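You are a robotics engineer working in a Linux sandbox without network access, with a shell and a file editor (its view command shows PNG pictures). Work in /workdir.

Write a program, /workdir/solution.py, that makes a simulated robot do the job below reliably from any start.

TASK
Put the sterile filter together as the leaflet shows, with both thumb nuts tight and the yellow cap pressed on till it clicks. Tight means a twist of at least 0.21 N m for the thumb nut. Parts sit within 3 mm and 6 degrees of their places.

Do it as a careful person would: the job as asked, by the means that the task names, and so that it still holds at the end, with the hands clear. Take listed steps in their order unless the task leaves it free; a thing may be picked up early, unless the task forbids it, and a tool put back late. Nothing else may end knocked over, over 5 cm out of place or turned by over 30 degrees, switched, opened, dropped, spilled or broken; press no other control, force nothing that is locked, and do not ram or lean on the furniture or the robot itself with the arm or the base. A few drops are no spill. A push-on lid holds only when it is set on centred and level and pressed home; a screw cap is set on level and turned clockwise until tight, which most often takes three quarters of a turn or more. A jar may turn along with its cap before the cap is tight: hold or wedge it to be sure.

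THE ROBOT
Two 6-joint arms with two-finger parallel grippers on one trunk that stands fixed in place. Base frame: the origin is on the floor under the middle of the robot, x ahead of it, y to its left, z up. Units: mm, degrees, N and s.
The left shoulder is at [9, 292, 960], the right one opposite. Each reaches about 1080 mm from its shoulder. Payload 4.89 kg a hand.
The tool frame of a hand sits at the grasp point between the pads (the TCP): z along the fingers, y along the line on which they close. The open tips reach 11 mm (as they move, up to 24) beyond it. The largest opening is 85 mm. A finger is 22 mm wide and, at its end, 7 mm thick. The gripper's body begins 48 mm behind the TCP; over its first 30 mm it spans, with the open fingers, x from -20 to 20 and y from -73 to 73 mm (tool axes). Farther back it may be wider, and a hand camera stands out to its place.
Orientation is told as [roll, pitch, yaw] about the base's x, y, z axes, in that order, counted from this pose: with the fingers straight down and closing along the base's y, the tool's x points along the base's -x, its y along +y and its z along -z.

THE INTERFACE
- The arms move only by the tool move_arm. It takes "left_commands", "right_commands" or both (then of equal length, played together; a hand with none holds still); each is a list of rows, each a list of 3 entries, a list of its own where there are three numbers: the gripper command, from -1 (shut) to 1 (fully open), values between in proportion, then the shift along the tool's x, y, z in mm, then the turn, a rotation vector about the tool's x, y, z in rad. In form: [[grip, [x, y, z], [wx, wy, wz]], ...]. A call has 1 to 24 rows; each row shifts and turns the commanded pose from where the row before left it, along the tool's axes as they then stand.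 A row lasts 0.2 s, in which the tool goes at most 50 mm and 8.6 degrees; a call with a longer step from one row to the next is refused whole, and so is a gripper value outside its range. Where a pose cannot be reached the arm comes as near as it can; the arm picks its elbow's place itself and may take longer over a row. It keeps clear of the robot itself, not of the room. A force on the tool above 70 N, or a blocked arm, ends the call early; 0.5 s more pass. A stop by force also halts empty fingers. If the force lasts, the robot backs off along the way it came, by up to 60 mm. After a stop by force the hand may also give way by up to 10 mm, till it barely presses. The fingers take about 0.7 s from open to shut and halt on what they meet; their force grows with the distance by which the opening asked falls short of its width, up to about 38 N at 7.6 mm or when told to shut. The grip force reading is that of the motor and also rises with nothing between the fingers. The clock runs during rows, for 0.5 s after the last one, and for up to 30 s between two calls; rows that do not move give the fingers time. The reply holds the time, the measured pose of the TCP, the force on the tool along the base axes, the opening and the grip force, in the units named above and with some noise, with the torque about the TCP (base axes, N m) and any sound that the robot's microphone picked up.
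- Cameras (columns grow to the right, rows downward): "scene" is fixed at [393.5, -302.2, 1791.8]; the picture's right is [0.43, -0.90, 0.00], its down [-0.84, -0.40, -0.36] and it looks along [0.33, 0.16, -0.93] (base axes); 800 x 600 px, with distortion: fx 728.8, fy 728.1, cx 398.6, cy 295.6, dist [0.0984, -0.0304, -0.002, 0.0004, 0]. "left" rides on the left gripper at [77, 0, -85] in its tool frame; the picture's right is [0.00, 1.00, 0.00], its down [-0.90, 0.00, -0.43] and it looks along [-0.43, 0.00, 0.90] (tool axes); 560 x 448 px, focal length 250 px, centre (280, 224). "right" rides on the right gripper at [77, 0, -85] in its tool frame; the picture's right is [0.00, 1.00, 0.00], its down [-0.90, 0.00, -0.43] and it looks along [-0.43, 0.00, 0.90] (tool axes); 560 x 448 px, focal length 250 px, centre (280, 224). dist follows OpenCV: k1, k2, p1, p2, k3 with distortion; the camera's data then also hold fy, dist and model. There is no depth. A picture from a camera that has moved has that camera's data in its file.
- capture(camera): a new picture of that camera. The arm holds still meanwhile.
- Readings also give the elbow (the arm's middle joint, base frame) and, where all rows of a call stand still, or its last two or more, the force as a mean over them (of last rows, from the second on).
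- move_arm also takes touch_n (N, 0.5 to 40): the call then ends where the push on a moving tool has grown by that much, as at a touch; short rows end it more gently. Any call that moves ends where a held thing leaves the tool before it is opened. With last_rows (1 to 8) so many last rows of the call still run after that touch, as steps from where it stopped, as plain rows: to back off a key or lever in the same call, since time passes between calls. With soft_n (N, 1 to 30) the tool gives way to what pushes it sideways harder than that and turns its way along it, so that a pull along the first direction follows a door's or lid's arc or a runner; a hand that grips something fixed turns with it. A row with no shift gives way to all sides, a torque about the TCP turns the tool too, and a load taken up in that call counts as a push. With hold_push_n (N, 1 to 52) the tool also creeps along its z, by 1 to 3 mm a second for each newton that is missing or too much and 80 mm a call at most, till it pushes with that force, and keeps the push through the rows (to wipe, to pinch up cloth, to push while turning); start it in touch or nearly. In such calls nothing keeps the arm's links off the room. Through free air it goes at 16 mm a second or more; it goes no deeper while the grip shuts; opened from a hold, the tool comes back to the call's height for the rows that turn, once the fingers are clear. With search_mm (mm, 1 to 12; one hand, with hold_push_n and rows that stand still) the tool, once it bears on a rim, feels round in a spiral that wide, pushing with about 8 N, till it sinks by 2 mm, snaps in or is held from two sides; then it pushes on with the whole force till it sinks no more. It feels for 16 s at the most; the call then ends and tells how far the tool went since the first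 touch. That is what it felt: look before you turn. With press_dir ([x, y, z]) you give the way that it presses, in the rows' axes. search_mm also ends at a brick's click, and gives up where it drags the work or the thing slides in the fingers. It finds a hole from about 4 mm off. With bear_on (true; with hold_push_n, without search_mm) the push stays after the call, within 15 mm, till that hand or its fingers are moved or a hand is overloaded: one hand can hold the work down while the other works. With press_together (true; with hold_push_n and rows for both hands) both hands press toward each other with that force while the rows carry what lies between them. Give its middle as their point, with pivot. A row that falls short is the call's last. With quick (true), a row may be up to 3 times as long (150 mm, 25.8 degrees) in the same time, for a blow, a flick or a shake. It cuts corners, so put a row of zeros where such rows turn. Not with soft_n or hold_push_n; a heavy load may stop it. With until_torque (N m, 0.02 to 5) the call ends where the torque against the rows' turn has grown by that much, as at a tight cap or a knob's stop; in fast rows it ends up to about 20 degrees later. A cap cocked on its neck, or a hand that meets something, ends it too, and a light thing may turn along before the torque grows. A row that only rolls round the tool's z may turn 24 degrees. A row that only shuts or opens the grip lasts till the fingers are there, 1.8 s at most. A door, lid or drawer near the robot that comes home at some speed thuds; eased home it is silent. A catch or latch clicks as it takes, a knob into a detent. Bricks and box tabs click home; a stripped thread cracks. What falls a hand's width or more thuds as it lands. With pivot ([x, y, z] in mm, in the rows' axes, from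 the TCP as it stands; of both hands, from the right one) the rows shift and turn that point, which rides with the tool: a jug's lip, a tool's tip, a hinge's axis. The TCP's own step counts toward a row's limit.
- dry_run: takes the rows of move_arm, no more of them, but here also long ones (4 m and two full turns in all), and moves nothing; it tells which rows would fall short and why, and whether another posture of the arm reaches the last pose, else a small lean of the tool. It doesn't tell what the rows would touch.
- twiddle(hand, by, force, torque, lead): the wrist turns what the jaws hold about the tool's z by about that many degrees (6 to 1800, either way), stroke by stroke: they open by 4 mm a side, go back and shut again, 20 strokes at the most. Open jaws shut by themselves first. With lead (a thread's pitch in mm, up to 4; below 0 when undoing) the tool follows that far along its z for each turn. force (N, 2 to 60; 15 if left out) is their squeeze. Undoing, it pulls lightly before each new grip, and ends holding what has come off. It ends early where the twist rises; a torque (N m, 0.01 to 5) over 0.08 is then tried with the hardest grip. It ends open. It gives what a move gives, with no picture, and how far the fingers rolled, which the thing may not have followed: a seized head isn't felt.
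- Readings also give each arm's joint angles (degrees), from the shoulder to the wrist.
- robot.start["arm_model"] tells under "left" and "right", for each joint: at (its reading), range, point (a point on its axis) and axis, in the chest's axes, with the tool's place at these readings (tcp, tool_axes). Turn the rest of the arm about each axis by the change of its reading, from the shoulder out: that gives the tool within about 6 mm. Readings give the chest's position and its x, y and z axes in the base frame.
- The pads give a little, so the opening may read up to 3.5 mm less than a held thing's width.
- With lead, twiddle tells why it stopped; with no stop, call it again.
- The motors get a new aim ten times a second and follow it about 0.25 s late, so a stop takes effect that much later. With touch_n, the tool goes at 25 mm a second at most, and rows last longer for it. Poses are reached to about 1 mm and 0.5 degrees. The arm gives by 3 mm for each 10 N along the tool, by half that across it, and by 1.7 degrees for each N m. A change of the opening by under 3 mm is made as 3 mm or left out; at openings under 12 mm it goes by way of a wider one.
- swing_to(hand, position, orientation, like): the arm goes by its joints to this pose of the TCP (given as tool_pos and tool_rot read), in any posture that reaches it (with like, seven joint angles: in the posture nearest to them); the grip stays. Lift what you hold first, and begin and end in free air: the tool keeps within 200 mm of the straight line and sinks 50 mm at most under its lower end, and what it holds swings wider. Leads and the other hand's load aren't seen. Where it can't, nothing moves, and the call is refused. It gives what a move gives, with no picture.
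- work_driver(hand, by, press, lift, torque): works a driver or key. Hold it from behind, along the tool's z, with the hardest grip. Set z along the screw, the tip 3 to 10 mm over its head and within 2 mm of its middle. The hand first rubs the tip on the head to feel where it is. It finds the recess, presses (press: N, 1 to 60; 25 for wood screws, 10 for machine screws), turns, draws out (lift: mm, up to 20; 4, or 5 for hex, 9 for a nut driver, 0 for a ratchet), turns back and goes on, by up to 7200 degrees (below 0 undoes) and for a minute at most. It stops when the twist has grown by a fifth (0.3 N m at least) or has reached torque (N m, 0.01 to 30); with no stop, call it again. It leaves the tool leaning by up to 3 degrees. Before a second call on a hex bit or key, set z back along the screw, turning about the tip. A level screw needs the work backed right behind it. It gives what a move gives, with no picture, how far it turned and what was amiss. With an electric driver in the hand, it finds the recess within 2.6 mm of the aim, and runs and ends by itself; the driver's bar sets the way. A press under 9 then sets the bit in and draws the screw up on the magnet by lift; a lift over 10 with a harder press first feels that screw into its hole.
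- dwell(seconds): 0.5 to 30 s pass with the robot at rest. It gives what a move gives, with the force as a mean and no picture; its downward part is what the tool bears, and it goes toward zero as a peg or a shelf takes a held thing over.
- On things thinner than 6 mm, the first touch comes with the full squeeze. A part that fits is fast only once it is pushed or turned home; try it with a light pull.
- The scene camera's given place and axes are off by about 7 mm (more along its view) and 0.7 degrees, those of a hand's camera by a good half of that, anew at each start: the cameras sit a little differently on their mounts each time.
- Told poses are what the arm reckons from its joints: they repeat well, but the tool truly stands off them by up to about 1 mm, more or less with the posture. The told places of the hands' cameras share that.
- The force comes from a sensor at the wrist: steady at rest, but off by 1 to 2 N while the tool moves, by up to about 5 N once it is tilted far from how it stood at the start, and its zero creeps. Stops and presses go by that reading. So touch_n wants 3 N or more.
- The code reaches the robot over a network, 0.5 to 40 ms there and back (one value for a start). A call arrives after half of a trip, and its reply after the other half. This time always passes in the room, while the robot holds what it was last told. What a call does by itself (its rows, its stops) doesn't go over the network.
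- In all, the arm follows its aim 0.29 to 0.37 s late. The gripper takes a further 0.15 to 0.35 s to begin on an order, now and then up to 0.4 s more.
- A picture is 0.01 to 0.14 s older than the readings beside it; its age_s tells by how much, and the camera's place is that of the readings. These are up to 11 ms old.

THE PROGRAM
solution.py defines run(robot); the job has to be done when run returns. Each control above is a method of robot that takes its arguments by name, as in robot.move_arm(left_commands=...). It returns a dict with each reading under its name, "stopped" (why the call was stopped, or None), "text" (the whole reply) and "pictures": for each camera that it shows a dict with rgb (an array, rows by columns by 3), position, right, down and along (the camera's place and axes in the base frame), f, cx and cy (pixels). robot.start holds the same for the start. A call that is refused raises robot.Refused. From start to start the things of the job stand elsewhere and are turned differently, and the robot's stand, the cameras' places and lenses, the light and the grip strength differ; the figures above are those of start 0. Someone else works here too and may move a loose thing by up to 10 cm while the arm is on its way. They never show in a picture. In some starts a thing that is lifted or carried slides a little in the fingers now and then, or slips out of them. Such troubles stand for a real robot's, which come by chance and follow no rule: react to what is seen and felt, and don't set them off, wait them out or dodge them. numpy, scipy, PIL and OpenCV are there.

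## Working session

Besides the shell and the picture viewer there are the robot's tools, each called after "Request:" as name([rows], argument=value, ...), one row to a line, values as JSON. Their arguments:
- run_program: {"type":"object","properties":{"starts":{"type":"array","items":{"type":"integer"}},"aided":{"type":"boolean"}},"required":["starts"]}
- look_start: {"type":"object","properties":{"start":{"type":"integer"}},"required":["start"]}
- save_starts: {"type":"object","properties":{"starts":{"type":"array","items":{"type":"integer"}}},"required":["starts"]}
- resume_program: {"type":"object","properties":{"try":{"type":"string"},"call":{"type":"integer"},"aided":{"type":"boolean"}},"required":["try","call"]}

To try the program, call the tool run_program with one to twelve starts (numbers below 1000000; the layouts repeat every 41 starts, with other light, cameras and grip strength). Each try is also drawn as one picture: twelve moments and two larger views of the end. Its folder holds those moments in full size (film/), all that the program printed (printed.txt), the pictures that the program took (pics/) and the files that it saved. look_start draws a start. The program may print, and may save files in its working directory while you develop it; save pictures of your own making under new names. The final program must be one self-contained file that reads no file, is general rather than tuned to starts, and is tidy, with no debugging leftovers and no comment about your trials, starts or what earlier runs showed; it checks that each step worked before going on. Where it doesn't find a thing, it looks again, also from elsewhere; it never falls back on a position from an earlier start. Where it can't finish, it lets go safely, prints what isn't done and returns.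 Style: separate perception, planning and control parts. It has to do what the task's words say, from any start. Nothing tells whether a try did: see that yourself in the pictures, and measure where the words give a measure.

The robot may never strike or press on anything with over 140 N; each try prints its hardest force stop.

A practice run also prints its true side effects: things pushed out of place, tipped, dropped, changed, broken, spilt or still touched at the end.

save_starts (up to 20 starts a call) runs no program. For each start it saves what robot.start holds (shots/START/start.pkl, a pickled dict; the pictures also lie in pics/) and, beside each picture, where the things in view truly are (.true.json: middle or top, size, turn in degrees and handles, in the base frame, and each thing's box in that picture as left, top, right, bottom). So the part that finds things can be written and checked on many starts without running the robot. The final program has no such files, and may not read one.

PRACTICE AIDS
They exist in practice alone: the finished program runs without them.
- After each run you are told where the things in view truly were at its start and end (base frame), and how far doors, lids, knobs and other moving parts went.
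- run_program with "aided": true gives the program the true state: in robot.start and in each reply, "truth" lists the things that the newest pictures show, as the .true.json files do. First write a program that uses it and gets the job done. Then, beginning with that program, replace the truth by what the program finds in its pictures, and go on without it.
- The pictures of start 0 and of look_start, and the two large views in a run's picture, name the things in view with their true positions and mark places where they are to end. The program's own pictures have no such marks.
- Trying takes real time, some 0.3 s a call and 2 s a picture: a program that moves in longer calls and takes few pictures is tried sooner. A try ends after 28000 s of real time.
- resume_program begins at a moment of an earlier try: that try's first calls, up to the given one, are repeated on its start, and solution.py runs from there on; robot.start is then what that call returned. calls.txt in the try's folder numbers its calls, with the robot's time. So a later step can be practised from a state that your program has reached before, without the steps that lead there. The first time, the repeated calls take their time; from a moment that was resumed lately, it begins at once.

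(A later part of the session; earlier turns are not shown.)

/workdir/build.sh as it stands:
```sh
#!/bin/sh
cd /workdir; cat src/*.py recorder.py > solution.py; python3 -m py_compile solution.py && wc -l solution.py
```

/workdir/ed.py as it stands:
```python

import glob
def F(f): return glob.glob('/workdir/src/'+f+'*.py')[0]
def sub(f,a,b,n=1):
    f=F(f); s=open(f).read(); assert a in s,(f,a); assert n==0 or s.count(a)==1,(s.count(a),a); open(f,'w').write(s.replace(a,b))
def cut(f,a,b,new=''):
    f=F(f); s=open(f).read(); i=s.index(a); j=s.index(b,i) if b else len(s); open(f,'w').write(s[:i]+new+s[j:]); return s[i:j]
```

```bash
cd /workdir; cat src/f_control.py; sed -n 1,260p src/g_job.py
```

```text
# ======================================================================================
# Control
# ======================================================================================

MOST_ROWS = 24


class Dropped(Trouble):
    """A held part has left the fingers."""


class Bumped(Trouble):
    """The arm has met something that it did not expect."""


class Hand:
    """One arm with its gripper and camera."""

    def __init__(self, robot, side):
        self.robot, self.side = robot, side
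        self.reply = robot.start
        self.camera = Camera()
        self.sounds = ""
        self.asked_opening = self.opening
        self.commanded = self.frame

    def reading(self, name):
        return np.array(self.reply[f"{self.side}_{name}"], float)

    @property
    def opening(self):
        return float(np.clip(self.reading("width"), 0, 85))

    @property
    def frame(self):
        axes = Rotation.from_euler("xyz", self.reading("tool_rot"), degrees=True).as_matrix() * (-1, 1, -1)
        return Frame(self.reading("tool_pos"), axes)

    def aim_of(self, frame):
        """A frame near the present one as an aim, with the yaw counted as the wrist is wound."""
        yaw, pitch, _ = Rotation.from_matrix(frame.axes * (-1, 1, -1)).as_euler("ZYX", degrees=True)
        joints = self.reading("joint angles")
        wound = (joints[0] - joints[-1]) * MIRROR[self.side][1]
        return np.r_[frame.origin, wound + wrapped(yaw - wound), pitch]

    @property
    def aim(self):
        return self.aim_of(self.frame)

    def _ask(self, control, **arguments):
        try:
            return control(**arguments)
        except self.robot.Refused as refusal:
            raise Trouble(f"the robot refused a call: {refusal}") from refusal

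    def look(self):
        picture = self._ask(self.robot.capture, camera=self.side)["pictures"][self.side]
        return View(self.camera, picture, self.reading("tool_pos"), self.opening)

    def _send(self, frames, **options):
        """Plays one row for each frame. True if the call ended at a touch or twist that was asked for."""
        rows, grip = [], self.asked_opening / 42.5 - 1
        for before, after in zip([self.commanded] + frames, frames):
            step = before.inverse() @ after
            turn = Rotation.from_matrix(step.axes).as_rotvec()
            rows.append([grip, step.origin.round(4).tolist(), turn.round(7).tolist()])
        self.reply = self._ask(self.robot.move_arm, **{f"{self.side}_commands": rows}, **options)
        stopped = self.reply["stopped"]
        self.commanded = self.frame if stopped else frames[-1]
        self.sounds += self.reply.get("heard") or ""
        if stopped and "left the tool" in stopped:
            raise Dropped(stopped)
        if stopped and "asked" not in stopped and "search_mm" not in options:
            raise Bumped(stopped)
        return bool(stopped)

    def move(self, aim, stride=36.0, **options):
        """Goes straight to an aim, easing in and out. True if a touch that was asked for ended it early."""
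        for _ in range(2):
            start = self.aim_of(self.commanded)
            length = max(effort(start, aim) / stride, np.linalg.norm((aim - start)[3:]) / 8)
            if options:
                shares = np.linspace(0, 1, int(length) + 2)[1:]
            else:
                rows = np.arange(int(length) + 3)
                speeds = np.minimum(np.minimum(rows, rows[::-1]) + 1, 3)
                shares = np.r_[np.cumsum(speeds) / speeds.sum(), 1]
            frames = [tool_frame(start + (aim - start) * share) for share in shares]
            for first in range(0, len(frames), MOST_ROWS):
                if self._send(frames[first:first + MOST_ROWS], **options):
                    return True
            if self._catch_up() < 8:
                return False
        raise Bumped(f"the {self.side} arm fell short of its aim")

    def _catch_up(self):
        """Draws the commanded pose, which can only be reckoned, toward the measured one. Returns their distance."""
        miss = self.commanded.inverse() @ self.frame
        turn = Rotation.from_matrix(miss.axes).as_rotvec(degrees=True)
        only_friction = np.linalg.norm(miss.origin) < 2 and np.linalg.norm(turn) < 0.8
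        self.commanded = self.commanded.nudged(0.6 * np.r_[miss.origin, turn]) if only_friction else self.frame
        return np.linalg.norm(miss.origin)

    def settle(self, aim, point=(0, 0, 20), tolerance=0.3):
        """Works off what friction in the joints leaves of the way, as measured at a point of the tool."""
        for _ in range(5):
            miss = self.frame.outer(point) - tool_frame(aim).outer(point)
            if np.linalg.norm(miss * (1, 1, 0.3)) < tolerance and abs(self.aim[3] - aim[3]) < tolerance:
                break
            self.move(aim)

    def grip(self, opening):
        self.asked_opening = float(np.clip(opening, 0, 85))
        self._send([self.commanded])

    def feel_round(self, push):
        """Lets a held part that rests on a rim find its way in."""
        self._send([self.commanded] * 4, hold_push_n=push, search_mm=4)
        self.commanded = self.frame

    def twiddle(self, degrees, torque):
        """Screws on what is between the fingers. True once it takes this torque."""
        self.reply = self._ask(self.robot.twiddle, hand=self.side, by=degrees, lead=THREAD_PITCH, torque=torque)
        self.commanded, self.asked_opening = self.frame, self.opening
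        return "torque asked" in (self.reply["stopped"] or "")


# ======================================================================================
# The job
# ======================================================================================

NUT_TORQUE, LEAST_NUT_TORQUE = 0.32, 0.26
MOST_TRIES = 12


@dataclass
class Load:
    """A part in a hand."""
    part: Part
    grasp: Grasp
    frame: Frame        # in the tool frame


class Handler:
    """Moves the hands about the table, and finds, takes and puts down parts."""

    def __init__(self, robot):
        self.hands = {side: Hand(robot, side) for side in MIRROR}
        self.right, self.left = self.hands["right"], self.hands["left"]
        self.world = World()
        self.load = None

    # ---- getting about ----

    @property
    def carrier(self):
        return self.hands[self.load.grasp.side]

    def body(self, hand):
        balls = hand_balls(hand.opening)
        if self.load and hand is self.carrier:
            balls = np.r_[balls, part_balls(self.load.part.kind, self.load.frame)]
        return balls

    def follow(self, hand, way):
        for aim in way:
            if effort(hand.aim, aim) > 2:
                hand.move(aim, 26.0 if self.load else 38.0)

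    def travel(self, hand, goal):
        self.follow(hand, Space(self.world).route(hand.side, hand.aim, goal, self.body(hand)))

    def park(self, hand):
        if effort(hand.aim, PARKED[hand.side]) > 10:
            self.travel(hand, PARKED[hand.side])

    def use(self, side):
        """The hand of this side, with the other one out of its way."""
        self.park(self.left if side == "right" else self.right)
        return self.hands[side]

    def look_from(self, hand, aims, margin=25):
        """A view from each of these aims, or from as near to it as there is room."""
        for aim in aims:
            aim = Space(self.world).within_reach(hand.side, aim, self.body(hand), margin)
            if aim is not None:
                self.travel(self.use(hand.side), aim)
                yield hand.look()

    # ---- finding things ----

    def survey(self):
        """Maps the table, calibrates the cameras and finds the parts."""
        world, views = self.world, {}
        for hand, first in ((self.left, (600, 100, 1080, 0, -15)), (self.right, (600, -310, 1080, 0, -15))):
            hand.move(np.array([min(hand.aim[0], first[0]), *first[1:3], 0, 0], float))
            hand.move(np.array(first, float))
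            views[hand] = [hand.look()]
        world.map_table(views[self.left] + views[self.right])
        self.travel(self.left, lookouts(world, "left")[0])
        views[self.left].append(self.left.look())
        views[self.right] += self.look_from(self.right, lookouts(world, "right")[:2], 40)
        world.base.frame = world.sight(world.base, views[self.right][1:]) or self.search_base()
        close_views = self.calibrate_right()
        world.map_table(views[self.right] + close_views)
        for part in world.parts:
            part.frame = world.sight(part, views[self.right] + close_views[::4])
        world.calibrate_on_parts(views[self.left])
        world.map_table(views[self.right] + close_views + views[self.left])
        for part in world.parts:
            part.frame = part.frame or world.sight(part, views[self.left]) or self.search(part)
        dbg("table", world.low, world.high, world.height, self.right.camera.error, self.left.camera.error)
        dbg([(p.kind.name, p.frame.origin[:2].round(1).tolist()) for p in world.placed()])

    def calibrate_right(self):
        """Finds the right camera's mounting error and the table's height from views of the base's drain."""
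        world, hand = self.world, self.right
        for _ in range(3):
            views = list(self.look_from(hand, calibration_aims(world.base.frame), 28))
            if world.calibrate_on_base(views):
                aims = close_up_aims(Space(world), world.base.frame, self.body(hand), hand.aim)
                views += self.look_from(hand, aims, TRAVEL_MARGIN)
                if world.calibrate_on_base(views):
                    return views
            world.base.frame = self.search_base()
        raise Trouble("the camera could not be calibrated")

    def search(self, part):
        """The frame of a part that stands upright anywhere on the table, or None."""
        views = (view for hand in self.hands.values() for view in self.look_from(hand, lookouts(self.world, hand.side)))
        return next(filter(None, (self.world.sight(part, [view]) for view in views)), None)

    def search_base(self):
        frame = self.search(self.world.base)
        if frame is None:
            raise Trouble("the base is not to be found")
        return frame

    def examine(self, part, place):
        """Looks from all sides for a part that lies any way up near this place. True if it is there."""
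        world, space = self.world, Space(self.world)
        top = place + max(part.kind.length / 2 - 30, 0) * UP
        aims = {hand: aims_around(space, hand.side, top, hand_balls(85)) for hand in self.hands.values()}
        hand = self.right if len(aims[self.right]) >= min(3, len(aims[self.left])) else self.left
        hand.grip(85)
        views, part.frame = list(self.look_from(hand, aims[hand], TRAVEL_MARGIN)), None
        frame = find_pose(views, part.kind, place, world.solids()) if len(views) > 1 else None
        if frame is not None and world.has_room_for(part, frame):
            world.note_pose(part, frame)
        return part.frame is not None

    def find(self, part):
        """Finds a part whose place is unknown, however it lies."""
        world, views = self.world, []
        if not part.tumbled:
            part.frame = self.search(part)
            part.tumbled = part.frame is None
            if not part.tumbled:
                return
        self.locate_filter()
        for hand in self.hands.values():
            views += self.look_from(hand, lookouts(world, hand.side))
            for view in views:
                world.track(view)
            if any(self.examine(part, place) for place in world.seek(part, views)):
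                return
        raise Hopeless(f"the {part.kind.name} is not to be found")

    def locate_filter(self, part=None):
        """Measures where the filter stands now, in two views that also show this part of it. Returns the views."""
        world, hand = self.world, self.use("right")
        for _ in range(4):
            aims = plan_overlooks(world, (part or world.base).frame.origin, self.body(hand), hand.aim)
            views = list(self.look_from(hand, aims, TRAVEL_MARGIN))
            if world.follow_filter(views):
                return views
            world.move_filter(world.sight(world.base, views, world.base.frame) or self.search_base())
        raise Trouble("the base could not be measured")

    # ---- handling parts ----

    def approach(self, part, plan):
        """Brings a hand before a part, planning anew while it is seen elsewhere. Returns the grasp, or None."""
        world, hard_to_see = self.world, part.tumbled
        for _ in range(MOST_TRIES):
            grasp = plan(Space(world, part), part.kind, part.frame)
            if grasp is None:
                return None
            hand, expected = self.use(grasp.side), part.frame
            hand.grip(grasp.opening)
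            world.vain_grips.append(np.r_[expected.origin, grasp.aim[3:]])      # until it has worked
            self.travel(hand, grasp.before)
            if hard_to_see:
                return grasp
            view = hand.look()
            seen = world.sight(part, [view], expected)
            dbg("take", part.kind.name, grasp.side, grasp.aim, grasp.opening, expected.origin[:2], seen and seen.origin[:2])
            world.track(view, part)
            part.frame = seen or (self.search_base() if part is world.base else self.search(part))
            if part.frame is None:
                raise Trouble(f"the {part.kind.name} is gone")
            if displacement(part.kind, expected, part.frame) < 4:
                if seen:
                    return adapted(grasp, part.kind, expected, seen)
                hard_to_see = True
            world.vain_grips.pop()
        raise Trouble(f"the {part.kind.name} does not stay in one place")

    def close_in(self, grasp):
        """Goes in and grips, and returns the tool's frame. At a touch or a wrong width it backs out instead."""
        hand = self.hands[grasp.side]
        if hand.move(grasp.aim, 5.0, touch_n=7):
            hand.move(shifted(hand.aim, 2 * UP), 2.0)
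        else:
            hand.settle(grasp.aim, tolerance=0.6)
        if np.linalg.norm((hand.aim - grasp.aim)[:3]) < 4:
            tool, least = hand.frame, grasp.hold.width - grasp.hold.give
            with suppress(Dropped):
                hand.grip(least - 9)
                dbg("gripped", grasp.side, grasp.aim, grasp.tip_by, hand.opening, hand.reading("grasp_force"))
                if least - 4 < hand.opening < grasp.hold.width + 1.5:
                    self.world.vain_grips.clear()
                    return tool
            hand.grip(grasp.opening)
        hand.move(grasp.before)
        return None

    def take(self, part, plan):
        """Makes a part the load, gripped as the plan says. False if there is no such grasp."""
        grasp = self.approach(part, plan)
        if grasp is None:
            return False
        frame, part.frame = part.frame, None
        tool = self.close_in(grasp)
        if tool is None:
            part.tumbled = True
            raise Trouble(f"the {part.kind.name} could not be gripped")
        held = tool.inverse() @ frame
        held.origin[1] -= held.outer(grasp.hold.height * UP)[1]     # the fingers centre it
        self.load = Load(part, grasp, held)
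        return True

    def lift(self):
        hand = self.carrier
        hand.move(plan_lift(Space(self.world), hand.side, self.load.grasp.aim, self.body(hand)), 20.0)

    def let_go(self, opening, away):
        """Opens the fingers where the load stands and backs off to an aim."""
        hand, part = self.carrier, self.load.part
        frame, self.load = hand.frame @ self.load.frame, None
        if not part.fitted:
            part.frame = frame if part.tumbled else Frame.upright(*frame.origin[:2], self.world.height, frame.yaw)
        hand.grip(opening)
        hand.move(away, 20.0)

    def set_down(self, keep_off=0.0):
        """Puts the load on a free place, at least this far from the base."""
        hand, load, space = self.carrier, self.load, Space(self.world)
        there = plan_set_down(self.world, load.part, load.grasp, load.frame, keep_off)
        sag = self.world.height - lowest_point(load.part.kind, tool_frame(there.aim) @ load.frame)
        trip = hand.side, hand.aim, shifted(there.aim, (CARRY_HEIGHT + sag) * UP), self.body(hand)
        self.follow(hand, space.low_route(*trip) or space.route(*trip))
        hand.move(shifted(there.aim, -6 * UP), 1.5, touch_n=4)
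        self.let_go(there.opening, there.before)
        if load.part.tumbled:
            self.examine(load.part, load.part.frame.outer(load.part.kind.height / 2 * UP))

    def fetch(self, part, keep_off=0.0):
        """Brings a part nearer, and nearer to upright."""
        if not self.take(part, plan_fetch):
            raise Hopeless(f"the {part.kind.name} lies where no hand can grip it")
        self.lift()
        self.set_down(keep_off)

    def note_drop(self):
        """Counts the load as lying anywhere, and takes the empty hand away."""
        if self.load:
            hand, load, self.load = self.carrier, self.load, None
            load.part.tumbled = True
            hand.grip(load.grasp.hold.width + RELEASE_PLAY)
            hand.move(shifted(hand.aim, 40 * UP), 5.0, touch_n=10)

    def give_up_load(self):
        """Lowers the load on the spot till it touches, and lets go."""
        self.carrier.move(np.r_[self.carrier.aim[:2], self.world.height, self.carrier.aim[3:]], 3.0, touch_n=5)
```

```bash
cd /workdir; sed -n 260,500p src/g_job.py
```

```text
        self.carrier.move(np.r_[self.carrier.aim[:2], self.world.height, self.carrier.aim[3:]], 3.0, touch_n=5)
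        self.note_drop()


class Job(Handler):
    """The steps of the leaflet."""

    in_doubt = False    # whether a trouble may have disturbed what is already fitted

    def draw_base_near(self, *clear_of):
        """Slides the base toward the robot till the right hand can stand over both studs, and away from points."""
        world, hand = self.world, self.right
        for _ in range(MOST_TRIES):
            if stands_well(world.base.frame, 1.5 if world.parts[0].fitted else 6, clear_of):
                return
            for part in world.parts:
                if part.frame is None:
                    self.find(part)
            shift, blockers = plan_base_shift(world, clear_of)
            if blockers:
                self.fetch(blockers[0], keep_off=np.linalg.norm(shift) + 35)
                continue
            grasp = self.approach(world.base, partial(plan_grasp, pitches=PITCHES))
            if grasp is None:
                break
            if self.close_in(grasp):
                with suppress(Trouble):
                    hand.move(shifted(grasp.aim, shift), 4.0, touch_n=25)
                gone = (hand.aim - grasp.aim)[:3] * (1, 1, 0)
                world.move_filter(Frame(gone) @ world.base.frame)
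                hand.grip(grasp.opening)
                hand.move(shifted(grasp.before, gone), 20.0)
            self.locate_filter()
        raise Hopeless("the base cannot be shifted")

    def retrieve(self, part):
        """Takes one step toward having a part where the right hand can take it upright."""
        if is_hemmed_in(self.world, part):
            part.tumbled = True
            self.draw_base_near(part.frame.origin)
            part.frame = None
        else:
            self.fetch(part)

    def bring_over_seat(self):
        """Lifts the load and carries it to just above its seat, watching how it sits in the fingers."""
        world, hand, load = self.world, self.right, self.load
        kind = load.part.kind
        gripped, well_seen = measure_held(hand.look(), kind, load.frame)
        self.lift()
        seating, way = plan_carry(world, load.part, load.frame, hand.aim)
        dbg("way", np.array([hand.aim] + way + seating.entry[1::2]).round().astype(int).tolist())
        for stretch, way_back, most_slide in ((way, seating.entry[:1], 2), (seating.entry, seating.entry[::-1], HOVER)):
            self.follow(hand, stretch)
            view = hand.look()
            load.frame, borne_out = measure_held(view, kind, gripped)
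            if well_seen and not borne_out:
                self.follow(hand, [shifted(aim, 25 * UP) for aim in way_back[1:]])
                self.give_up_load()
                raise Trouble(f"the {kind.name} is not seen as it was gripped")
            make_up = view.tool.axes @ (gripped.origin - load.frame.origin)
            if displacement(kind, gripped, load.frame) > most_slide:
                self.follow(hand, shifted(way_back, make_up))
                raise Trouble(f"the {kind.name} has slid in the fingers")
        if world.filter_has_moved(view, (view.tool @ load.frame).outer(load.part.shape()[0])):
            self.follow(hand, way_back)
            raise Trouble("the filter has been moved")
        if np.linalg.norm(make_up) > 1.5:
            seating.aim = shifted(seating.aim, make_up)
        hand.settle(np.r_[seating.aim[:2], seating.entry[-1][2:]], load.frame.origin)
        return seating

    def place(self):
        """Sets the load on its seat."""
        hand, part = self.right, self.load.part
        seating = self.bring_over_seat()
        hand.move(shifted(seating.aim, -4 * UP), 1.2, touch_n=5)
        dbg("seat", part.kind.name, hand.aim - seating.aim, hand.reading("force"))
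        lowest = hand.aim[2]
        for _ in range(2):
            if lowest - seating.aim[2] > 1.5:
                hand.feel_round(8)
                lowest = min(lowest, hand.aim[2])
                dbg("felt", hand.aim - seating.aim, hand.reply["stopped"])
                hand.move(np.r_[seating.aim[:2], hand.aim[2] + 0.5, seating.aim[3:]], 0.8, touch_n=5)
                dbg("centred", hand.aim - seating.aim, hand.reply["stopped"], hand.reading("force"))
        if lowest - seating.aim[2] > 2.8:
            self.follow(hand, seating.entry[::-1])
            raise Trouble(f"the {part.kind.name} does not go onto its seat")
        part.frame, part.fitted = self.world.seat(part) @ Frame(SEAT_TRAVEL.get(part.kind, 0) * UP), True
        self.let_go(self.load.grasp.hold.width + RELEASE_PLAY, seating.away)

    def inspect(self, part):
        """Checks from two sides that a part is on its seat. Returns how far it has yet to go down."""
        world, views = self.world, self.locate_filter(part)
        frame, borne_out = fit_pose(views, part.kind, [part.frame] * 8, world.solids(part), 3.0, faces=(1,))
        world.note_pose(part, frame)
        if not (borne_out and part.fitted):
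            part.frame, part.fitted, part.tumbled = None, False, True
            raise Trouble(f"the {part.kind.name} is not seen on its seat")
        return part.frame.origin[2] - world.seat(part).origin[2]

    def tighten(self, nut):
        """Screws down a nut that sits on its stud."""
        world, hand = self.world, self.use("right")
        aim = plan_fastening(world, nut, HOLDS[NUT][0].height - PAD_DEPTH + 1, NUT.width)
        home = aim[2] - (nut.frame.origin - world.seat(nut).origin)[2]
        hand.grip(NUT.width + 16)
        self.travel(hand, over_studs(world, aim))
        tight = False
        if not hand.move(aim, 5.0, touch_n=7):
            for degrees, torque in [(900, NUT_TORQUE)] * 3 + [(150, LEAST_NUT_TORQUE)]:
                hand.settle(np.r_[aim[:2], max(hand.aim[2], home), aim[3:]], tolerance=0.4)
                tight = hand.twiddle(degrees, torque)
                dbg("twiddle", hand.reply["stopped"], hand.reply.get("fingers rolled"), hand.aim - aim)
                if tight:
                    break
        hand.move(over_studs(world, np.r_[hand.aim[:4], 0]), 20.0)
        if self.inspect(nut) > 3:
            self.loosen(nut)
            raise Trouble("the thumb nut has not gone down its thread")
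        if not tight:
            raise Trouble("the thumb nut is not tight")

    def loosen(self, nut):
        """Backs a nut off its thread, so that it can be started again."""
        world, hand = self.world, self.right
        aim = plan_fastening(world, nut, HOLDS[NUT][0].height - PAD_DEPTH + 1, NUT.width)
        engaged = world.height + THREAD_START - nut.frame.origin[2]
        self.travel(hand, over_studs(world, aim))
        if not hand.move(aim, 5.0, touch_n=7):
            hand.twiddle(-360 * (engaged / THREAD_PITCH + 1), 2 * NUT_TORQUE)
            hand.grip(NUT.width + 16)
        hand.move(over_studs(world, np.r_[hand.aim[:4], 0]), 20.0)
        self.inspect(nut)

    def press(self, cap):
        """Presses the cap home with the shut fingertips."""
        world, hand = self.world, self.use("right")
        aim = plan_fastening(world, cap, CAP.height, 0)
        hand.grip(0)
        self.travel(hand, over_studs(world, aim))
        for force in (26, 38):
            hand.settle(shifted(aim, 6 * UP), tolerance=0.5)
            hand.move(shifted(aim, -18 * UP), 0.8, touch_n=force)
            dbg("press", hand.aim - aim, hand.reading("force"), hand.sounds)
            if "snap" in hand.sounds:
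                break
        hand.move(over_studs(world, aim), 20.0)
        hand.grip(85)
        self.inspect(cap)
        if "snap" not in hand.sounds:
            raise Trouble("the cap has not clicked")

    def fit(self, part):
        """Does the leaflet's step for a part, from wherever the part is."""
        for _ in range(MOST_TRIES):
            self.draw_base_near()
            if part.frame is None:
                self.find(part)
            if part.fitted:
                break
            if part.tumbled:
                self.retrieve(part)
            elif self.in_doubt:
                self.review_step_before(part)
            elif self.take(part, plan_grasp):
                self.right.sounds = ""
                self.place()
                self.inspect(part)
            else:
                self.retrieve(part)
        if not part.fitted:
            raise Trouble(f"the {part.kind.name} could not be stood within reach")
        if part.kind is NUT:
            self.tighten(part)
        elif part.kind is CAP:
            self.press(part)

    def review_step_before(self, part):
        """Makes sure that a trouble with this part has not unseated the one before it."""
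        for earlier in self.world.parts[:self.world.parts.index(part)][-1:]:
            if earlier.fitted:
                self.inspect(earlier)
            else:
                self.fit(earlier)
        self.in_doubt = False

    def persist(self, step):
        """Does a step, and after a trouble frees the hand, looks where the filter is and tries again."""
        dropped = False
        for attempt in range(MOST_TRIES):
            try:
                if dropped:
                    self.note_drop()
                elif self.load:
                    self.set_down()
                if attempt and self.right.camera.calibrated:
                    self.locate_filter()
                return step()
            except Trouble as trouble:
                print("Trying again:", trouble)
                dropped, self.in_doubt = isinstance(trouble, Dropped), True
        raise Hopeless("a step has failed again and again")

    def withdraw(self):
        """Puts down what is held and takes both hands out of the way."""
        with suppress(Trouble):
            if self.load:
                self.set_down()
        with suppress(Trouble):
            if self.load:
                self.give_up_load()
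        for hand in self.hands.values():
            with suppress(Trouble):
                self.park(hand)


def run(robot):
    job = Job(robot)
    to_do = list(job.world.parts)
    first_nut = to_do[ORDER.index(NUT)]
    to_do.insert(ORDER.index(CAP), first_nut)   # it is tried once more when the second one is tight
    try:
        job.persist(job.survey)
        while to_do:
            job.persist(partial(job.fit, to_do[0]))
            del to_do[0]
        print("The filter is assembled.")
    except Hopeless as reason:
        print(f"Stopped because {reason}. Not done:", ", ".join(part.kind.name for part in dict.fromkeys(to_do)))
    if job.world.low is not None:
        job.withdraw()
```

```bash
cd /workdir; ls bak; grep -n "faintest_edge" src/*.py; ./final.sh
```

```text
final_0940.py
src_0700
src_0900
src_0930
src_1030
src_1100
src_1200
src_1500
src/c_pose.py:56:    faintest_edge = 0.12 if kind is PLATE else 0.25
src/c_pose.py:66:        scores = (on_edge - faintest_edge * shown - colour_weight * (shown - in_colour)).reshape(-1, brood)
src/c_pose.py:72:        borne_out = edge_share > faintest_edge + (0.24 if len(views) > 2 else 0.12)
1981 solution.py
once: ['dict', 'isinstance', 'staticmethod', '__matmul__']
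```

```bash
cd /workdir; python3 - <<'P'
from ed import *
sub('c_pose','borne_out = edge_share > faintest_edge + (0.24 if len(views) > 2 else 0.12)','borne_out = edge_share > (0.48 if len(views) > 2 else faintest_edge + 0.12)')
P
./build.sh; cat recorder.py; cat summ.py
```

```text
2036 solution.py


# ---- development only: records every call ----
import pickle as _pk, time as _tm
class _Rec:
    def __init__(s, robot):
        s._r = robot; s.start = robot.start; s.Refused = robot.Refused; s._f = open('log.pkl', 'wb'); s._n = 0
        s._put('start', {}, robot.start)
    def _put(s, name, kw, r):
        r = dict(r)
        r['pictures'] = {k: dict(v, rgb=cv2.imencode('.png', v['rgb'], [cv2.IMWRITE_PNG_COMPRESSION, 1])[1]) for k, v in r.get('pictures', {}).items()}
        _pk.dump((s._n, name, kw, r, _tm.time()), s._f); s._f.flush(); s._n += 1
    def __getattr__(s, name):
        f = getattr(s._r, name)
        def call(**kw):
            r = f(**kw); s._put(name, kw, r); return r
        return call
_run = run
def run(robot):
    rec = _Rec(robot)
    import builtins, traceback
    np.set_printoptions(precision=2, suppress=True, linewidth=250)
    f = open('dbg.txt', 'w')
    def dbg(*a):
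        builtins.print('#%d' % (rec._n - 1), *a, file=f, flush=True)
    def both(*a):
        dbg(*a); builtins.print('#%d' % (rec._n - 1), *a)
    globals()['dbg'] = dbg; globals()['print'] = both
    look = Hand.look; st = open('state.pkl', 'wb'); init = Job.__init__; jobs = []
    def init2(s, r): init(s, r); jobs.append(s)
    def look2(h):
        v = look(h); w = jobs[0].world; ld = jobs[0].load; fr = lambda f: f and (f.origin.copy(), f.axes.copy())
        _pk.dump(dict(n=rec._n - 1, side=h.side, err=h.camera.error, cal=h.camera.calibrated, hue=h.camera.table_hue, tcp=v.tool.origin, w=v.opening, height=w.height, low=w.low, high=w.high, leaflet=fr(w.leaflet),
                      parts=[(fr(p.frame), p.fitted) for p in [w.base] + w.parts], load=ld and (([w.base] + w.parts).index(ld.part), fr(ld.frame))), st); st.flush()
        return v
    Hand.look = look2; Job.__init__ = init2
    try: _run(rec)
    except Exception: dbg(traceback.format_exc()); raise
import sys,glob,re,numpy as np
nums=lambda s:[float(x) for x in re.findall(r'-?\d+\.?\d*(?:e[-+]\d+)?',s)]
for d in sorted(glob.glob('/workdir/runs/%s*'%sys.argv[1])):
    L=[l.split(' ',1)[1].strip() for l in open(d+'/dbg.txt') if l.startswith('#') and ' ' in l]
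    g=lambda k:[l for l in L if l.startswith(k)]
    N=np.array([nums(l)[:4] for l in g('noted') if 'True False' in l] or [[0]*4])
    print(d.split('/')[-1],'seat',[nums(l)[2] for l in g('seat')],'felt',[nums(l)[2] for l in g('felt')],'| tw',[('T' if 'asked' in l else '')+'%d'%nums(l)[0] for l in g('twiddle')],'| press',[(nums(l)[2],nums(l)[7],l.split(']')[-1]) for l in g('press')])
    print('    noted xy %.1f z %.1f..%.1f cock %.1f'%(np.hypot(N[:,0],N[:,1]).max(),N[:,2].min(),N[N[:,2]<4.6,2].max(),N[:,3].max()),'edge min %.2f'%min([nums(l)[-2] for l in g('pose') if 'True' in l] or [0]),'moved %.1f s%.2f'%(max([nums(l)[0] for l in g('moved')] or [0]),min([nums(l)[1] for l in g('moved')] or [0])),'filter s%.2f d%.2f'%(min([nums(l)[3] for l in g('filter')] or [0]),max([max(nums(l)[5:]) for l in g('filter')] or [0])),'held s%.2f'%min([nums(l)[-1] for l in g('held')] or [0]),'takes',len(g('take')),'grips',len(g('gripped')))
```

Request:
run_program(starts=[176,227,189,166,169,171,172,173,174,178,179,181], aided=true)

```text
start 176: the program ran to its end; ended at 1039 s after 376 calls; force stops 0; side effects: none; picture: runs/035_start176/film.png
truly, at the start (base frame, mm): filter base middle [898.0, -160.0, 813.0], turned -91.0 degrees; porous support disc middle [926.0, 70.0, 747.0], turned -23.0 degrees; membrane ring middle [813.0, 0.0, 747.0], turned 125.0 degrees; filter barrel middle [771.0, 101.0, 767.0], turned 105.0 degrees; stepped seal middle [765.0, -458.0, 747.0], turned -73.0 degrees; head plate middle [787.0, -138.0, 754.0], turned -90.0 degrees; thumb nut middle [978.0, -495.0, 748.0], turned -171.0 degrees; thumb nut middle [882.0, -353.0, 748.0], turned -48.0 degrees; inlet cap middle [783.0, -317.0, 749.0], turned 54.0 degrees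; door middle [150.0, -622.0, 999.0], turned to 0.0 degrees (shut 0.0, open 100.0); track shoe middle [595.0, 351.0, 768.0], turned -95.0 degrees; retaining cap middle [490.0, 345.0, 747.0], turned 90.0 degrees
truly, at the end (base frame, mm): filter base middle [874.0, -161.0, 813.0], turned -89.0 degrees; porous support disc middle [873.0, -161.0, 787.0], turned -98.0 degrees; membrane ring middle [873.0, -161.0, 795.0], turned 61.0 degrees; filter barrel middle [873.0, -161.0, 824.0], turned 155.0 degrees; stepped seal middle [872.0, -161.0, 855.0], turned -48.0 degrees; head plate middle [872.0, -161.0, 877.0], turned -90.0 degrees; thumb nut middle [872.0, -101.0, 881.0], turned 134.0 degrees; thumb nut middle [873.0, -221.0, 881.0], turned -84.0 degrees; inlet cap middle [872.0, -161.0, 888.0], turned 34.0 degrees
truly, parts that move: door turns from 0 (shut) to 100 (open) degrees: 0 at the start, 0 to 0 on the way, 0 at the end
#198 Trying again: the head plate has slid in the fingers
#375 The filter is assembled.

start 227: the program ran to its end; ended at 1129 s after 437 calls; force stops 0; side effects: none; picture: runs/035_start227/film.png
truly, at the start (base frame, mm): filter base middle [891.0, -159.0, 813.0], turned -174.0 degrees; porous support disc middle [928.0, 27.0, 747.0], turned 2.0 degrees; membrane ring middle [712.0, -61.0, 747.0], turned 62.0 degrees; filter barrel middle [790.0, 30.0, 767.0], turned -86.0 degrees; stepped seal middle [921.0, -315.0, 747.0], turned 34.0 degrees; head plate middle [757.0, -218.0, 754.0], turned -91.0 degrees; thumb nut middle [822.0, -525.0, 748.0], turned 44.0 degrees; thumb nut middle [942.0, -556.0, 748.0], turned -116.0 degrees; inlet cap middle [767.0, -419.0, 749.0], turned 70.0 degrees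; track shoe middle [596.0, 301.0, 768.0], turned -95.0 degrees; retaining cap middle [490.0, 295.0, 747.0], turned 90.0 degrees
truly, at the end (base frame, mm): filter base middle [837.0, -167.0, 813.0], turned -171.0 degrees; porous support disc middle [837.0, -166.0, 787.0], turned -14.0 degrees; membrane ring middle [837.0, -166.0, 795.0], turned 51.0 degrees; filter barrel middle [836.0, -166.0, 824.0], turned -118.0 degrees; stepped seal middle [837.0, -166.0, 855.0], turned 13.0 degrees; head plate middle [837.0, -166.0, 877.0], turned 10.0 degrees; thumb nut middle [778.0, -175.0, 881.0], turned 74.0 degrees; thumb nut middle [896.0, -156.0, 881.0], turned -46.0 degrees; inlet cap middle [837.0, -166.0, 888.0], turned 119.0 degrees
#139 Trying again: the barrel is not seen as it was gripped
#315 Trying again: stopped in row 11 (right hand): the held thing left the tool; the commanded pose is now the measured one
#436 The filter is assembled.

start 189: the program ran to its end; ended at 1013 s after 366 calls; force stops 0; side effects: none; picture: runs/035_start189/film.png
truly, at the start (base frame, mm): filter base middle [904.0, -113.0, 813.0], turned -93.0 degrees; porous support disc middle [872.0, 97.0, 747.0], turned 11.0 degrees; membrane ring middle [786.0, -16.0, 747.0], turned -165.0 degrees; filter barrel middle [962.0, 82.0, 767.0], turned 55.0 degrees; stepped seal middle [865.0, -309.0, 747.0], turned -101.0 degrees; head plate middle [790.0, -160.0, 754.0], turned -87.0 degrees; thumb nut middle [807.0, -488.0, 748.0], turned 133.0 degrees; thumb nut middle [758.0, -306.0, 748.0], turned 57.0 degrees; inlet cap middle [915.0, -372.0, 749.0], turned 22.0 degrees; track shoe middle [596.0, 351.0, 768.0], turned -95.0 degrees; retaining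 cap middle [490.0, 345.0, 747.0], turned 90.0 degrees; door middle [150.0, -622.0, 999.0], turned to 0.0 degrees (shut 0.0, open 100.0)
truly, at the end (base frame, mm): filter base middle [867.0, -144.0, 813.0], turned -94.0 degrees; membrane ring middle [866.0, -144.0, 795.0], turned 121.0 degrees; filter barrel middle [867.0, -143.0, 824.0], turned 101.0 degrees; stepped seal middle [866.0, -143.0, 855.0], turned -95.0 degrees; head plate middle [866.0, -144.0, 877.0], turned 86.0 degrees; thumb nut middle [869.0, -84.0, 881.0], turned 93.0 degrees; thumb nut middle [861.0, -204.0, 881.0], turned 33.0 degrees; inlet cap middle [866.0, -144.0, 888.0], turned 17.0 degrees
truly, parts that move: door turns from 0 (shut) to 100 (open) degrees: 0 at the start, 0 to 0 on the way, 0 at the end
#365 The filter is assembled.

start 166: the program ran to its end; ended at 1184 s after 497 calls; force stops 0; side effects: none; picture: runs/035_start166/film.png
truly, at the start (base frame, mm): filter base middle [872.0, -210.0, 813.0], turned -90.0 degrees; porous support disc middle [757.0, -225.0, 747.0], turned -133.0 degrees; membrane ring middle [754.0, -106.0, 747.0], turned -41.0 degrees; filter barrel middle [803.0, 85.0, 767.0], turned 101.0 degrees; stepped seal middle [876.0, -422.0, 747.0], turned -30.0 degrees; head plate middle [759.0, -474.0, 754.0], turned 60.0 degrees; thumb nut middle [877.0, -339.0, 748.0], turned 179.0 degrees; thumb nut middle [706.0, -351.0, 748.0], turned 73.0 degrees; inlet cap middle [775.0, -334.0, 749.0], turned 20.0 degrees; track shoe middle [545.0, 301.0, 768.0], turned -95.0 degrees
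truly, at the end (base frame, mm): filter base middle [872.0, -210.0, 813.0], turned -90.0 degrees; porous support disc middle [870.0, -209.0, 787.0], turned -64.0 degrees; membrane ring middle [871.0, -209.0, 795.0], turned -111.0 degrees; filter barrel middle [871.0, -209.0, 824.0], turned 152.0 degrees; stepped seal middle [870.0, -209.0, 855.0], turned -40.0 degrees; head plate middle [871.0, -209.0, 877.0], turned 90.0 degrees; thumb nut middle [870.0, -150.0, 881.0], turned 162.0 degrees; thumb nut middle [870.0, -270.0, 881.0], turned 105.0 degrees; inlet cap middle [871.0, -209.0, 888.0], turned 19.0 degrees; track shoe middle [545.0, 301.0, 768.0], turned -95.0 degrees; pump leaflet middle [769.0, 510.0, 873.0], turned -90.0 degrees
#196 Trying again: the thumb nut is not seen as it was gripped
#245 Trying again: the thumb nut could not be gripped
#361 Trying again: the thumb nut is not seen as it was gripped
#496 The filter is assembled.

start 169: the program ran to its end; ended at 1126 s after 434 calls; force stops 0; side effects: none; picture: runs/035_start169/film.png
truly, at the start (base frame, mm): filter base middle [857.0, -196.0, 813.0], turned 88.0 degrees; porous support disc middle [868.0, 36.0, 747.0], turned -36.0 degrees; membrane ring middle [682.0, 90.0, 747.0], turned 70.0 degrees; filter barrel middle [824.0, 133.0, 767.0], turned -109.0 degrees; stepped seal middle [810.0, -465.0, 747.0], turned 127.0 degrees; head plate middle [730.0, -135.0, 754.0], turned -116.0 degrees; thumb nut middle [752.0, -344.0, 748.0], turned -167.0 degrees; thumb nut middle [888.0, -364.0, 748.0], turned 171.0 degrees; inlet cap middle [745.0, -247.0, 749.0], turned -156.0 degrees; door middle [100.0, -622.0, 999.0], turned to 0.0 degrees (shut 0.0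, open 100.0); track shoe middle [545.0, 351.0, 768.0], turned -95.0 degrees; retaining cap middle [440.0, 345.0, 747.0], turned 90.0 degrees
truly, at the end (base frame, mm): filter base middle [857.0, -196.0, 813.0], turned 88.0 degrees; porous support disc middle [859.0, -195.0, 787.0], turned 28.0 degrees; membrane ring middle [859.0, -196.0, 795.0], turned -2.0 degrees; filter barrel middle [860.0, -196.0, 824.0], turned -61.0 degrees; stepped seal middle [859.0, -196.0, 855.0], turned 126.0 degrees; head plate middle [859.0, -196.0, 877.0], turned -92.0 degrees; thumb nut middle [861.0, -136.0, 881.0], turned 134.0 degrees; thumb nut middle [856.0, -256.0, 881.0], turned 153.0 degrees; inlet cap middle [859.0, -196.0, 888.0], turned -157.0 degrees; track shoe middle [545.0, 351.0, 768.0], turned -95.0 degrees; retaining cap middle [440.0, 345.0, 747.0], turned 90.0 degrees; track shoe middle [544.0, 429.0, 768.0], turned -86.0 degrees; pump drive middle [515.0, 560.0, 811.0], turned -90.0 degrees
truly, parts that move: door turns from 0 (shut) to 100 (open) degrees: 0 at the start, 0 to 0 on the way, 0 at the end
#57 Trying again: stopped in row 7 (right hand): the held thing left the tool; the commanded pose is now the measured one
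#220 Trying again: stopped in row 5 (right hand): the held thing left the tool; the commanded pose is now the measured one
#433 The filter is assembled.

start 171: the program ran to its end; ended at 934 s after 329 calls; force stops 0; side effects: none; picture: runs/035_start171/film.png
truly, at the start (base frame, mm): filter base middle [856.0, -181.0, 813.0], turned -89.0 degrees; porous support disc middle [715.0, 120.0, 747.0], turned 78.0 degrees; membrane ring middle [872.0, 40.0, 747.0], turned -150.0 degrees; filter barrel middle [1000.0, 89.0, 767.0], turned -152.0 degrees; stepped seal middle [862.0, -349.0, 747.0], turned -83.0 degrees; head plate middle [744.0, -52.0, 754.0], turned -84.0 degrees; thumb nut middle [793.0, -419.0, 748.0], turned 120.0 degrees; thumb nut middle [835.0, -515.0, 748.0], turned 111.0 degrees; inlet cap middle [744.0, -222.0, 749.0], turned -180.0 degrees; track shoe middle [545.0, 351.0, 768.0], turned -95.0 degrees; retaining cap middle [440.0, 345.0, 747.0], turned 90.0 degrees; track shoe middle [544.0, 429.0, 768.0], turned -86.0 degrees; star nut middle [460.0, 415.0, 748.0], turned 90.0 degrees
truly, at the end (base frame, mm): filter base middle [856.0, -181.0, 813.0], turned -89.0 degrees; porous support disc middle [854.0, -182.0, 787.0], turned 9.0 degrees; membrane ring middle [855.0, -181.0, 795.0], turned 147.0 degrees; filter barrel middle [854.0, -181.0, 824.0], turned 159.0 degrees; stepped seal middle [854.0, -181.0, 855.0], turned -91.0 degrees; head plate middle [854.0, -181.0, 877.0], turned -88.0 degrees; thumb nut middle [856.0, -241.0, 881.0], turned 62.0 degrees; thumb nut middle [853.0, -121.0, 881.0], turned 53.0 degrees; inlet cap middle [854.0, -181.0, 888.0], turned -178.0 degrees
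#328 The filter is assembled.

start 172: the program ran to its end; ended at 982 s after 354 calls; force stops 0; side effects: none; picture: runs/035_start172/film.png
truly, at the start (base frame, mm): filter base middle [843.0, -165.0, 813.0], turned -93.0 degrees; porous support disc middle [798.0, 75.0, 747.0], turned 134.0 degrees; membrane ring middle [951.0, 110.0, 747.0], turned 42.0 degrees; filter barrel middle [781.0, 158.0, 767.0], turned -89.0 degrees; stepped seal middle [788.0, -368.0, 747.0], turned -130.0 degrees; head plate middle [714.0, -95.0, 754.0], turned -108.0 degrees; thumb nut middle [790.0, -294.0, 748.0], turned 125.0 degrees; thumb nut middle [729.0, -279.0, 748.0], turned -156.0 degrees; inlet cap middle [922.0, -416.0, 749.0], turned -49.0 degrees; track shoe middle [546.0, 351.0, 768.0], turned -95.0 degrees; retaining cap middle [440.0, 345.0, 747.0], turned 90.0 degrees; track shoe middle [545.0, 429.0, 768.0], turned -86.0 degrees
truly, at the end (base frame, mm): filter base middle [843.0, -165.0, 813.0], turned -93.0 degrees; membrane ring middle [841.0, -165.0, 795.0], turned 119.0 degrees; filter barrel middle [840.0, -164.0, 824.0], turned -131.0 degrees; stepped seal middle [841.0, -165.0, 855.0], turned -133.0 degrees; head plate middle [842.0, -165.0, 877.0], turned -93.0 degrees; thumb nut middle [839.0, -225.0, 881.0], turned 101.0 degrees; thumb nut middle [844.0, -105.0, 881.0], turned 143.0 degrees; inlet cap middle [842.0, -165.0, 889.0], turned -31.0 degrees; track shoe middle [546.0, 351.0, 768.0], turned -95.0 degrees; retaining cap middle [440.0, 345.0, 747.0], turned 90.0 degrees; track shoe middle [545.0, 429.0, 768.0], turned -86.0 degrees; pump drive middle [515.0, 560.0, 811.0], turned -90.0 degrees
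#192 Trying again: the thumb nut could not be gripped
#353 The filter is assembled.

start 173: the program ran to its end; ended at 6308 s after 2917 calls; force stops 0; side effects: none; picture: runs/035_start173/film.png
truly, at the start (base frame, mm): filter base middle [895.0, -311.0, 813.0], turned 91.0 degrees; porous support disc middle [937.0, -106.0, 747.0], turned 93.0 degrees; membrane ring middle [806.0, 24.0, 747.0], turned -57.0 degrees; filter barrel middle [776.0, -117.0, 767.0], turned 127.0 degrees; stepped seal middle [938.0, -488.0, 747.0], turned -6.0 degrees; head plate middle [773.0, -296.0, 754.0], turned 91.0 degrees; thumb nut middle [1007.0, -533.0, 748.0], turned 165.0 degrees; thumb nut middle [792.0, -537.0, 748.0], turned -116.0 degrees; inlet cap middle [812.0, -461.0, 749.0], turned -165.0 degrees; door middle [150.0, -722.0, 999.0], turned to 0.0 degrees (shut 0.0, open 100.0); track shoe middle [596.0, 251.0, 768.0], turned -95.0 degrees; retaining cap middle [490.0, 245.0, 747.0], turned 90.0 degrees
truly, at the end (base frame, mm): filter base middle [895.0, -311.0, 813.0], turned 91.0 degrees; porous support disc middle [896.0, -311.0, 787.0], turned 54.0 degrees; membrane ring middle [897.0, -310.0, 795.0], turned -15.0 degrees; filter barrel middle [778.0, -335.0, 778.0], turned -165.0 degrees; stepped seal middle [938.0, -488.0, 747.0], turned -6.0 degrees; head plate middle [766.0, -367.0, 754.0], turned 85.0 degrees; thumb nut middle [1007.0, -533.0, 748.0], turned 165.0 degrees; thumb nut middle [792.0, -537.0, 748.0], turned -116.0 degrees; inlet cap middle [812.0, -461.0, 749.0], turned -165.0 degrees
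truly, parts that move: door turns from 0 (shut) to 100 (open) degrees: 0 at the start, 0 to 0 on the way, 0 at the end
#116 Trying again: the barrel is not seen as it was gripped
#427 Trying again: the barrel could not be stood within reach
#680 Trying again: the barrel could not be stood within reach
#931 Trying again: the barrel could not be stood within reach
#1179 Trying again: the barrel could not be stood within reach
#1424 Trying again: the barrel could not be stood within reach
#1675 Trying again: the barrel could not be stood within reach
#1921 Trying again: the barrel could not be stood within reach
#2174 Trying again: the barrel could not be stood within reach
#2420 Trying again: the barrel could not be stood within reach
#2667 Trying again: the barrel could not be stood within reach
#2916 Trying again: the barrel could not be stood within reach
#2916 Stopped because a step has failed again and again. Not done: barrel, seal, head plate, thumb nut, thumb nut, cap

start 174: the program ran to its end; ended at 1007 s after 365 calls; force stops 0; side effects: none; picture: runs/035_start174/film.png
truly, at the start (base frame, mm): filter base middle [858.0, -171.0, 813.0], turned -92.0 degrees; porous support disc middle [1032.0, 51.0, 747.0], turned -134.0 degrees; membrane ring middle [745.0, -11.0, 747.0], turned -59.0 degrees; filter barrel middle [760.0, 85.0, 767.0], turned -14.0 degrees; stepped seal middle [854.0, -350.0, 747.0], turned -89.0 degrees; head plate middle [745.0, -162.0, 754.0], turned -85.0 degrees; thumb nut middle [802.0, -434.0, 748.0], turned -60.0 degrees; thumb nut middle [731.0, -446.0, 748.0], turned 84.0 degrees; inlet cap middle [886.0, -498.0, 749.0], turned -80.0 degrees; door middle [100.0, -622.0, 999.0], turned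 to 0.0 degrees (shut 0.0, open 100.0); track shoe middle [546.0, 351.0, 768.0], turned -95.0 degrees
truly, at the end (base frame, mm): filter base middle [858.0, -171.0, 813.0], turned -91.0 degrees; porous support disc middle [856.0, -170.0, 787.0], turned -130.0 degrees; membrane ring middle [856.0, -170.0, 795.0], turned -61.0 degrees; filter barrel middle [856.0, -170.0, 824.0], turned 24.0 degrees; stepped seal middle [856.0, -171.0, 855.0], turned -110.0 degrees; head plate middle [856.0, -170.0, 877.0], turned -92.0 degrees; thumb nut middle [858.0, -111.0, 881.0], turned -135.0 degrees; thumb nut middle [855.0, -231.0, 881.0], turned 92.0 degrees; inlet cap middle [856.0, -170.0, 889.0], turned -66.0 degrees
truly, parts that move: door turns from 0 (shut) to 100 (open) degrees: 0 at the start, 0 to 0 on the way, 0 at the end
#195 Trying again: the thumb nut has slid in the fingers
#364 The filter is assembled.

start 178: the program ran to its end; ended at 945 s after 343 calls; force stops 0; side effects: none; picture: runs/035_start178/film.png
truly, at the start (base frame, mm): filter base middle [872.0, -210.0, 813.0], turned -90.0 degrees; porous support disc middle [879.0, 59.0, 747.0], turned 166.0 degrees; membrane ring middle [734.0, -97.0, 747.0], turned 174.0 degrees; filter barrel middle [821.0, -38.0, 767.0], turned -144.0 degrees; stepped seal middle [777.0, -442.0, 747.0], turned -154.0 degrees; head plate middle [752.0, -234.0, 754.0], turned 71.0 degrees; thumb nut middle [779.0, -353.0, 748.0], turned 34.0 degrees; thumb nut middle [999.0, -475.0, 748.0], turned 180.0 degrees; inlet cap middle [895.0, -480.0, 749.0], turned 70.0 degrees; track shoe middle [545.0, 301.0, 768.0], turned -95.0 degrees; track shoe middle [544.0, 379.0, 768.0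], turned -86.0 degrees
truly, at the end (base frame, mm): filter base middle [872.0, -210.0, 813.0], turned -90.0 degrees; porous support disc middle [870.0, -209.0, 787.0], turned 163.0 degrees; membrane ring middle [871.0, -208.0, 795.0], turned -153.0 degrees; filter barrel middle [870.0, -209.0, 824.0], turned -97.0 degrees; stepped seal middle [870.0, -209.0, 855.0], turned -168.0 degrees; head plate middle [871.0, -210.0, 877.0], turned 90.0 degrees; thumb nut middle [870.0, -270.0, 881.0], turned -21.0 degrees; thumb nut middle [870.0, -150.0, 881.0], turned 142.0 degrees; inlet cap middle [870.0, -210.0, 889.0], turned 70.0 degrees; pump leaflet middle [769.0, 510.0, 873.0], turned -90.0 degrees
#56 Trying again: the support disc could not be gripped
#342 The filter is assembled.

start 179: the program ran to its end; ended at 1003 s after 385 calls; force stops 0; side effects: none; picture: runs/035_start179/film.png
truly, at the start (base frame, mm): filter base middle [872.0, -260.0, 813.0], turned -90.0 degrees; porous support disc middle [849.0, 42.0, 747.0], turned 29.0 degrees; membrane ring middle [754.0, -151.0, 747.0], turned 84.0 degrees; filter barrel middle [953.0, 28.0, 767.0], turned 68.0 degrees; stepped seal middle [876.0, -103.0, 747.0], turned 145.0 degrees; head plate middle [743.0, -303.0, 754.0], turned -121.0 degrees; thumb nut middle [840.0, -419.0, 748.0], turned 93.0 degrees; thumb nut middle [758.0, -484.0, 748.0], turned -134.0 degrees; inlet cap middle [710.0, -536.0, 749.0], turned 66.0 degrees; track shoe middle [546.0, 251.0, 768.0], turned -95.0 degrees; retaining cap middle [440.0, 245.0, 747.0], turned 90.0 degrees; track shoe middle [544.0, 329.0, 768.0], turned -86.0 degrees; star nut middle [460.0, 315.0, 748.0], turned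 90.0 degrees
truly, at the end (base frame, mm): filter base middle [872.0, -260.0, 813.0], turned -90.0 degrees; porous support disc middle [871.0, -259.0, 787.0], turned 40.0 degrees; membrane ring middle [870.0, -259.0, 795.0], turned 13.0 degrees; filter barrel middle [871.0, -259.0, 824.0], turned 19.0 degrees; stepped seal middle [871.0, -259.0, 855.0], turned 138.0 degrees; head plate middle [871.0, -259.0, 877.0], turned -90.0 degrees; thumb nut middle [870.0, -320.0, 881.0], turned 41.0 degrees; thumb nut middle [870.0, -200.0, 881.0], turned -131.0 degrees; inlet cap middle [871.0, -259.0, 888.0], turned 69.0 degrees; track shoe middle [546.0, 251.0, 768.0], turned -95.0 degrees; pump leaflet middle [769.0, 460.0, 873.0], turned -90.0 degrees
#56 Trying again: stopped in row 8 (right hand): the held thing left the tool; the commanded pose is now the measured one
#384 The filter is assembled.

start 181: the program ran to its end; ended at 888 s after 312 calls; force stops 0; side effects: none; picture: runs/035_start181/film.png
truly, at the start (base frame, mm): filter base middle [874.0, -151.0, 813.0], turned -89.0 degrees; porous support disc middle [827.0, 90.0, 747.0], turned -164.0 degrees; membrane ring middle [726.0, 72.0, 747.0], turned 18.0 degrees; filter barrel middle [771.0, -15.0, 767.0], turned 69.0 degrees; stepped seal middle [751.0, -348.0, 747.0], turned -176.0 degrees; head plate middle [745.0, -145.0, 754.0], turned -114.0 degrees; thumb nut middle [849.0, -31.0, 748.0], turned 14.0 degrees; thumb nut middle [846.0, -291.0, 748.0], turned 140.0 degrees; inlet cap middle [973.0, -465.0, 749.0], turned -53.0 degrees; track shoe middle [546.0, 351.0, 768.0], turned -95.0 degrees; retaining cap middle [440.0, 345.0, 747.0], turned 90.0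 degrees; track shoe middle [545.0, 429.0, 768.0], turned -86.0 degrees
truly, at the end (base frame, mm): filter base middle [873.0, -151.0, 813.0], turned -89.0 degrees; porous support disc middle [872.0, -151.0, 787.0], turned 155.0 degrees; membrane ring middle [873.0, -151.0, 795.0], turned 68.0 degrees; filter barrel middle [872.0, -151.0, 824.0], turned 30.0 degrees; stepped seal middle [872.0, -151.0, 855.0], turned -175.0 degrees; head plate middle [871.0, -152.0, 877.0], turned -89.0 degrees; thumb nut middle [871.0, -92.0, 881.0], turned -11.0 degrees; thumb nut middle [873.0, -212.0, 881.0], turned 132.0 degrees; inlet cap middle [871.0, -152.0, 888.0], turned -74.0 degrees; track shoe middle [546.0, 351.0, 768.0], turned -95.0 degrees; retaining cap middle [440.0, 345.0, 747.0], turned 90.0 degrees; track shoe middle [545.0, 429.0, 768.0], turned -86.0 degrees; star nut middle [460.0, 415.0, 748.0], turned 90.0 degrees; pump drive middle [515.0, 560.0, 811.0], turned -90.0 degrees
#311 The filter is assembled.
```

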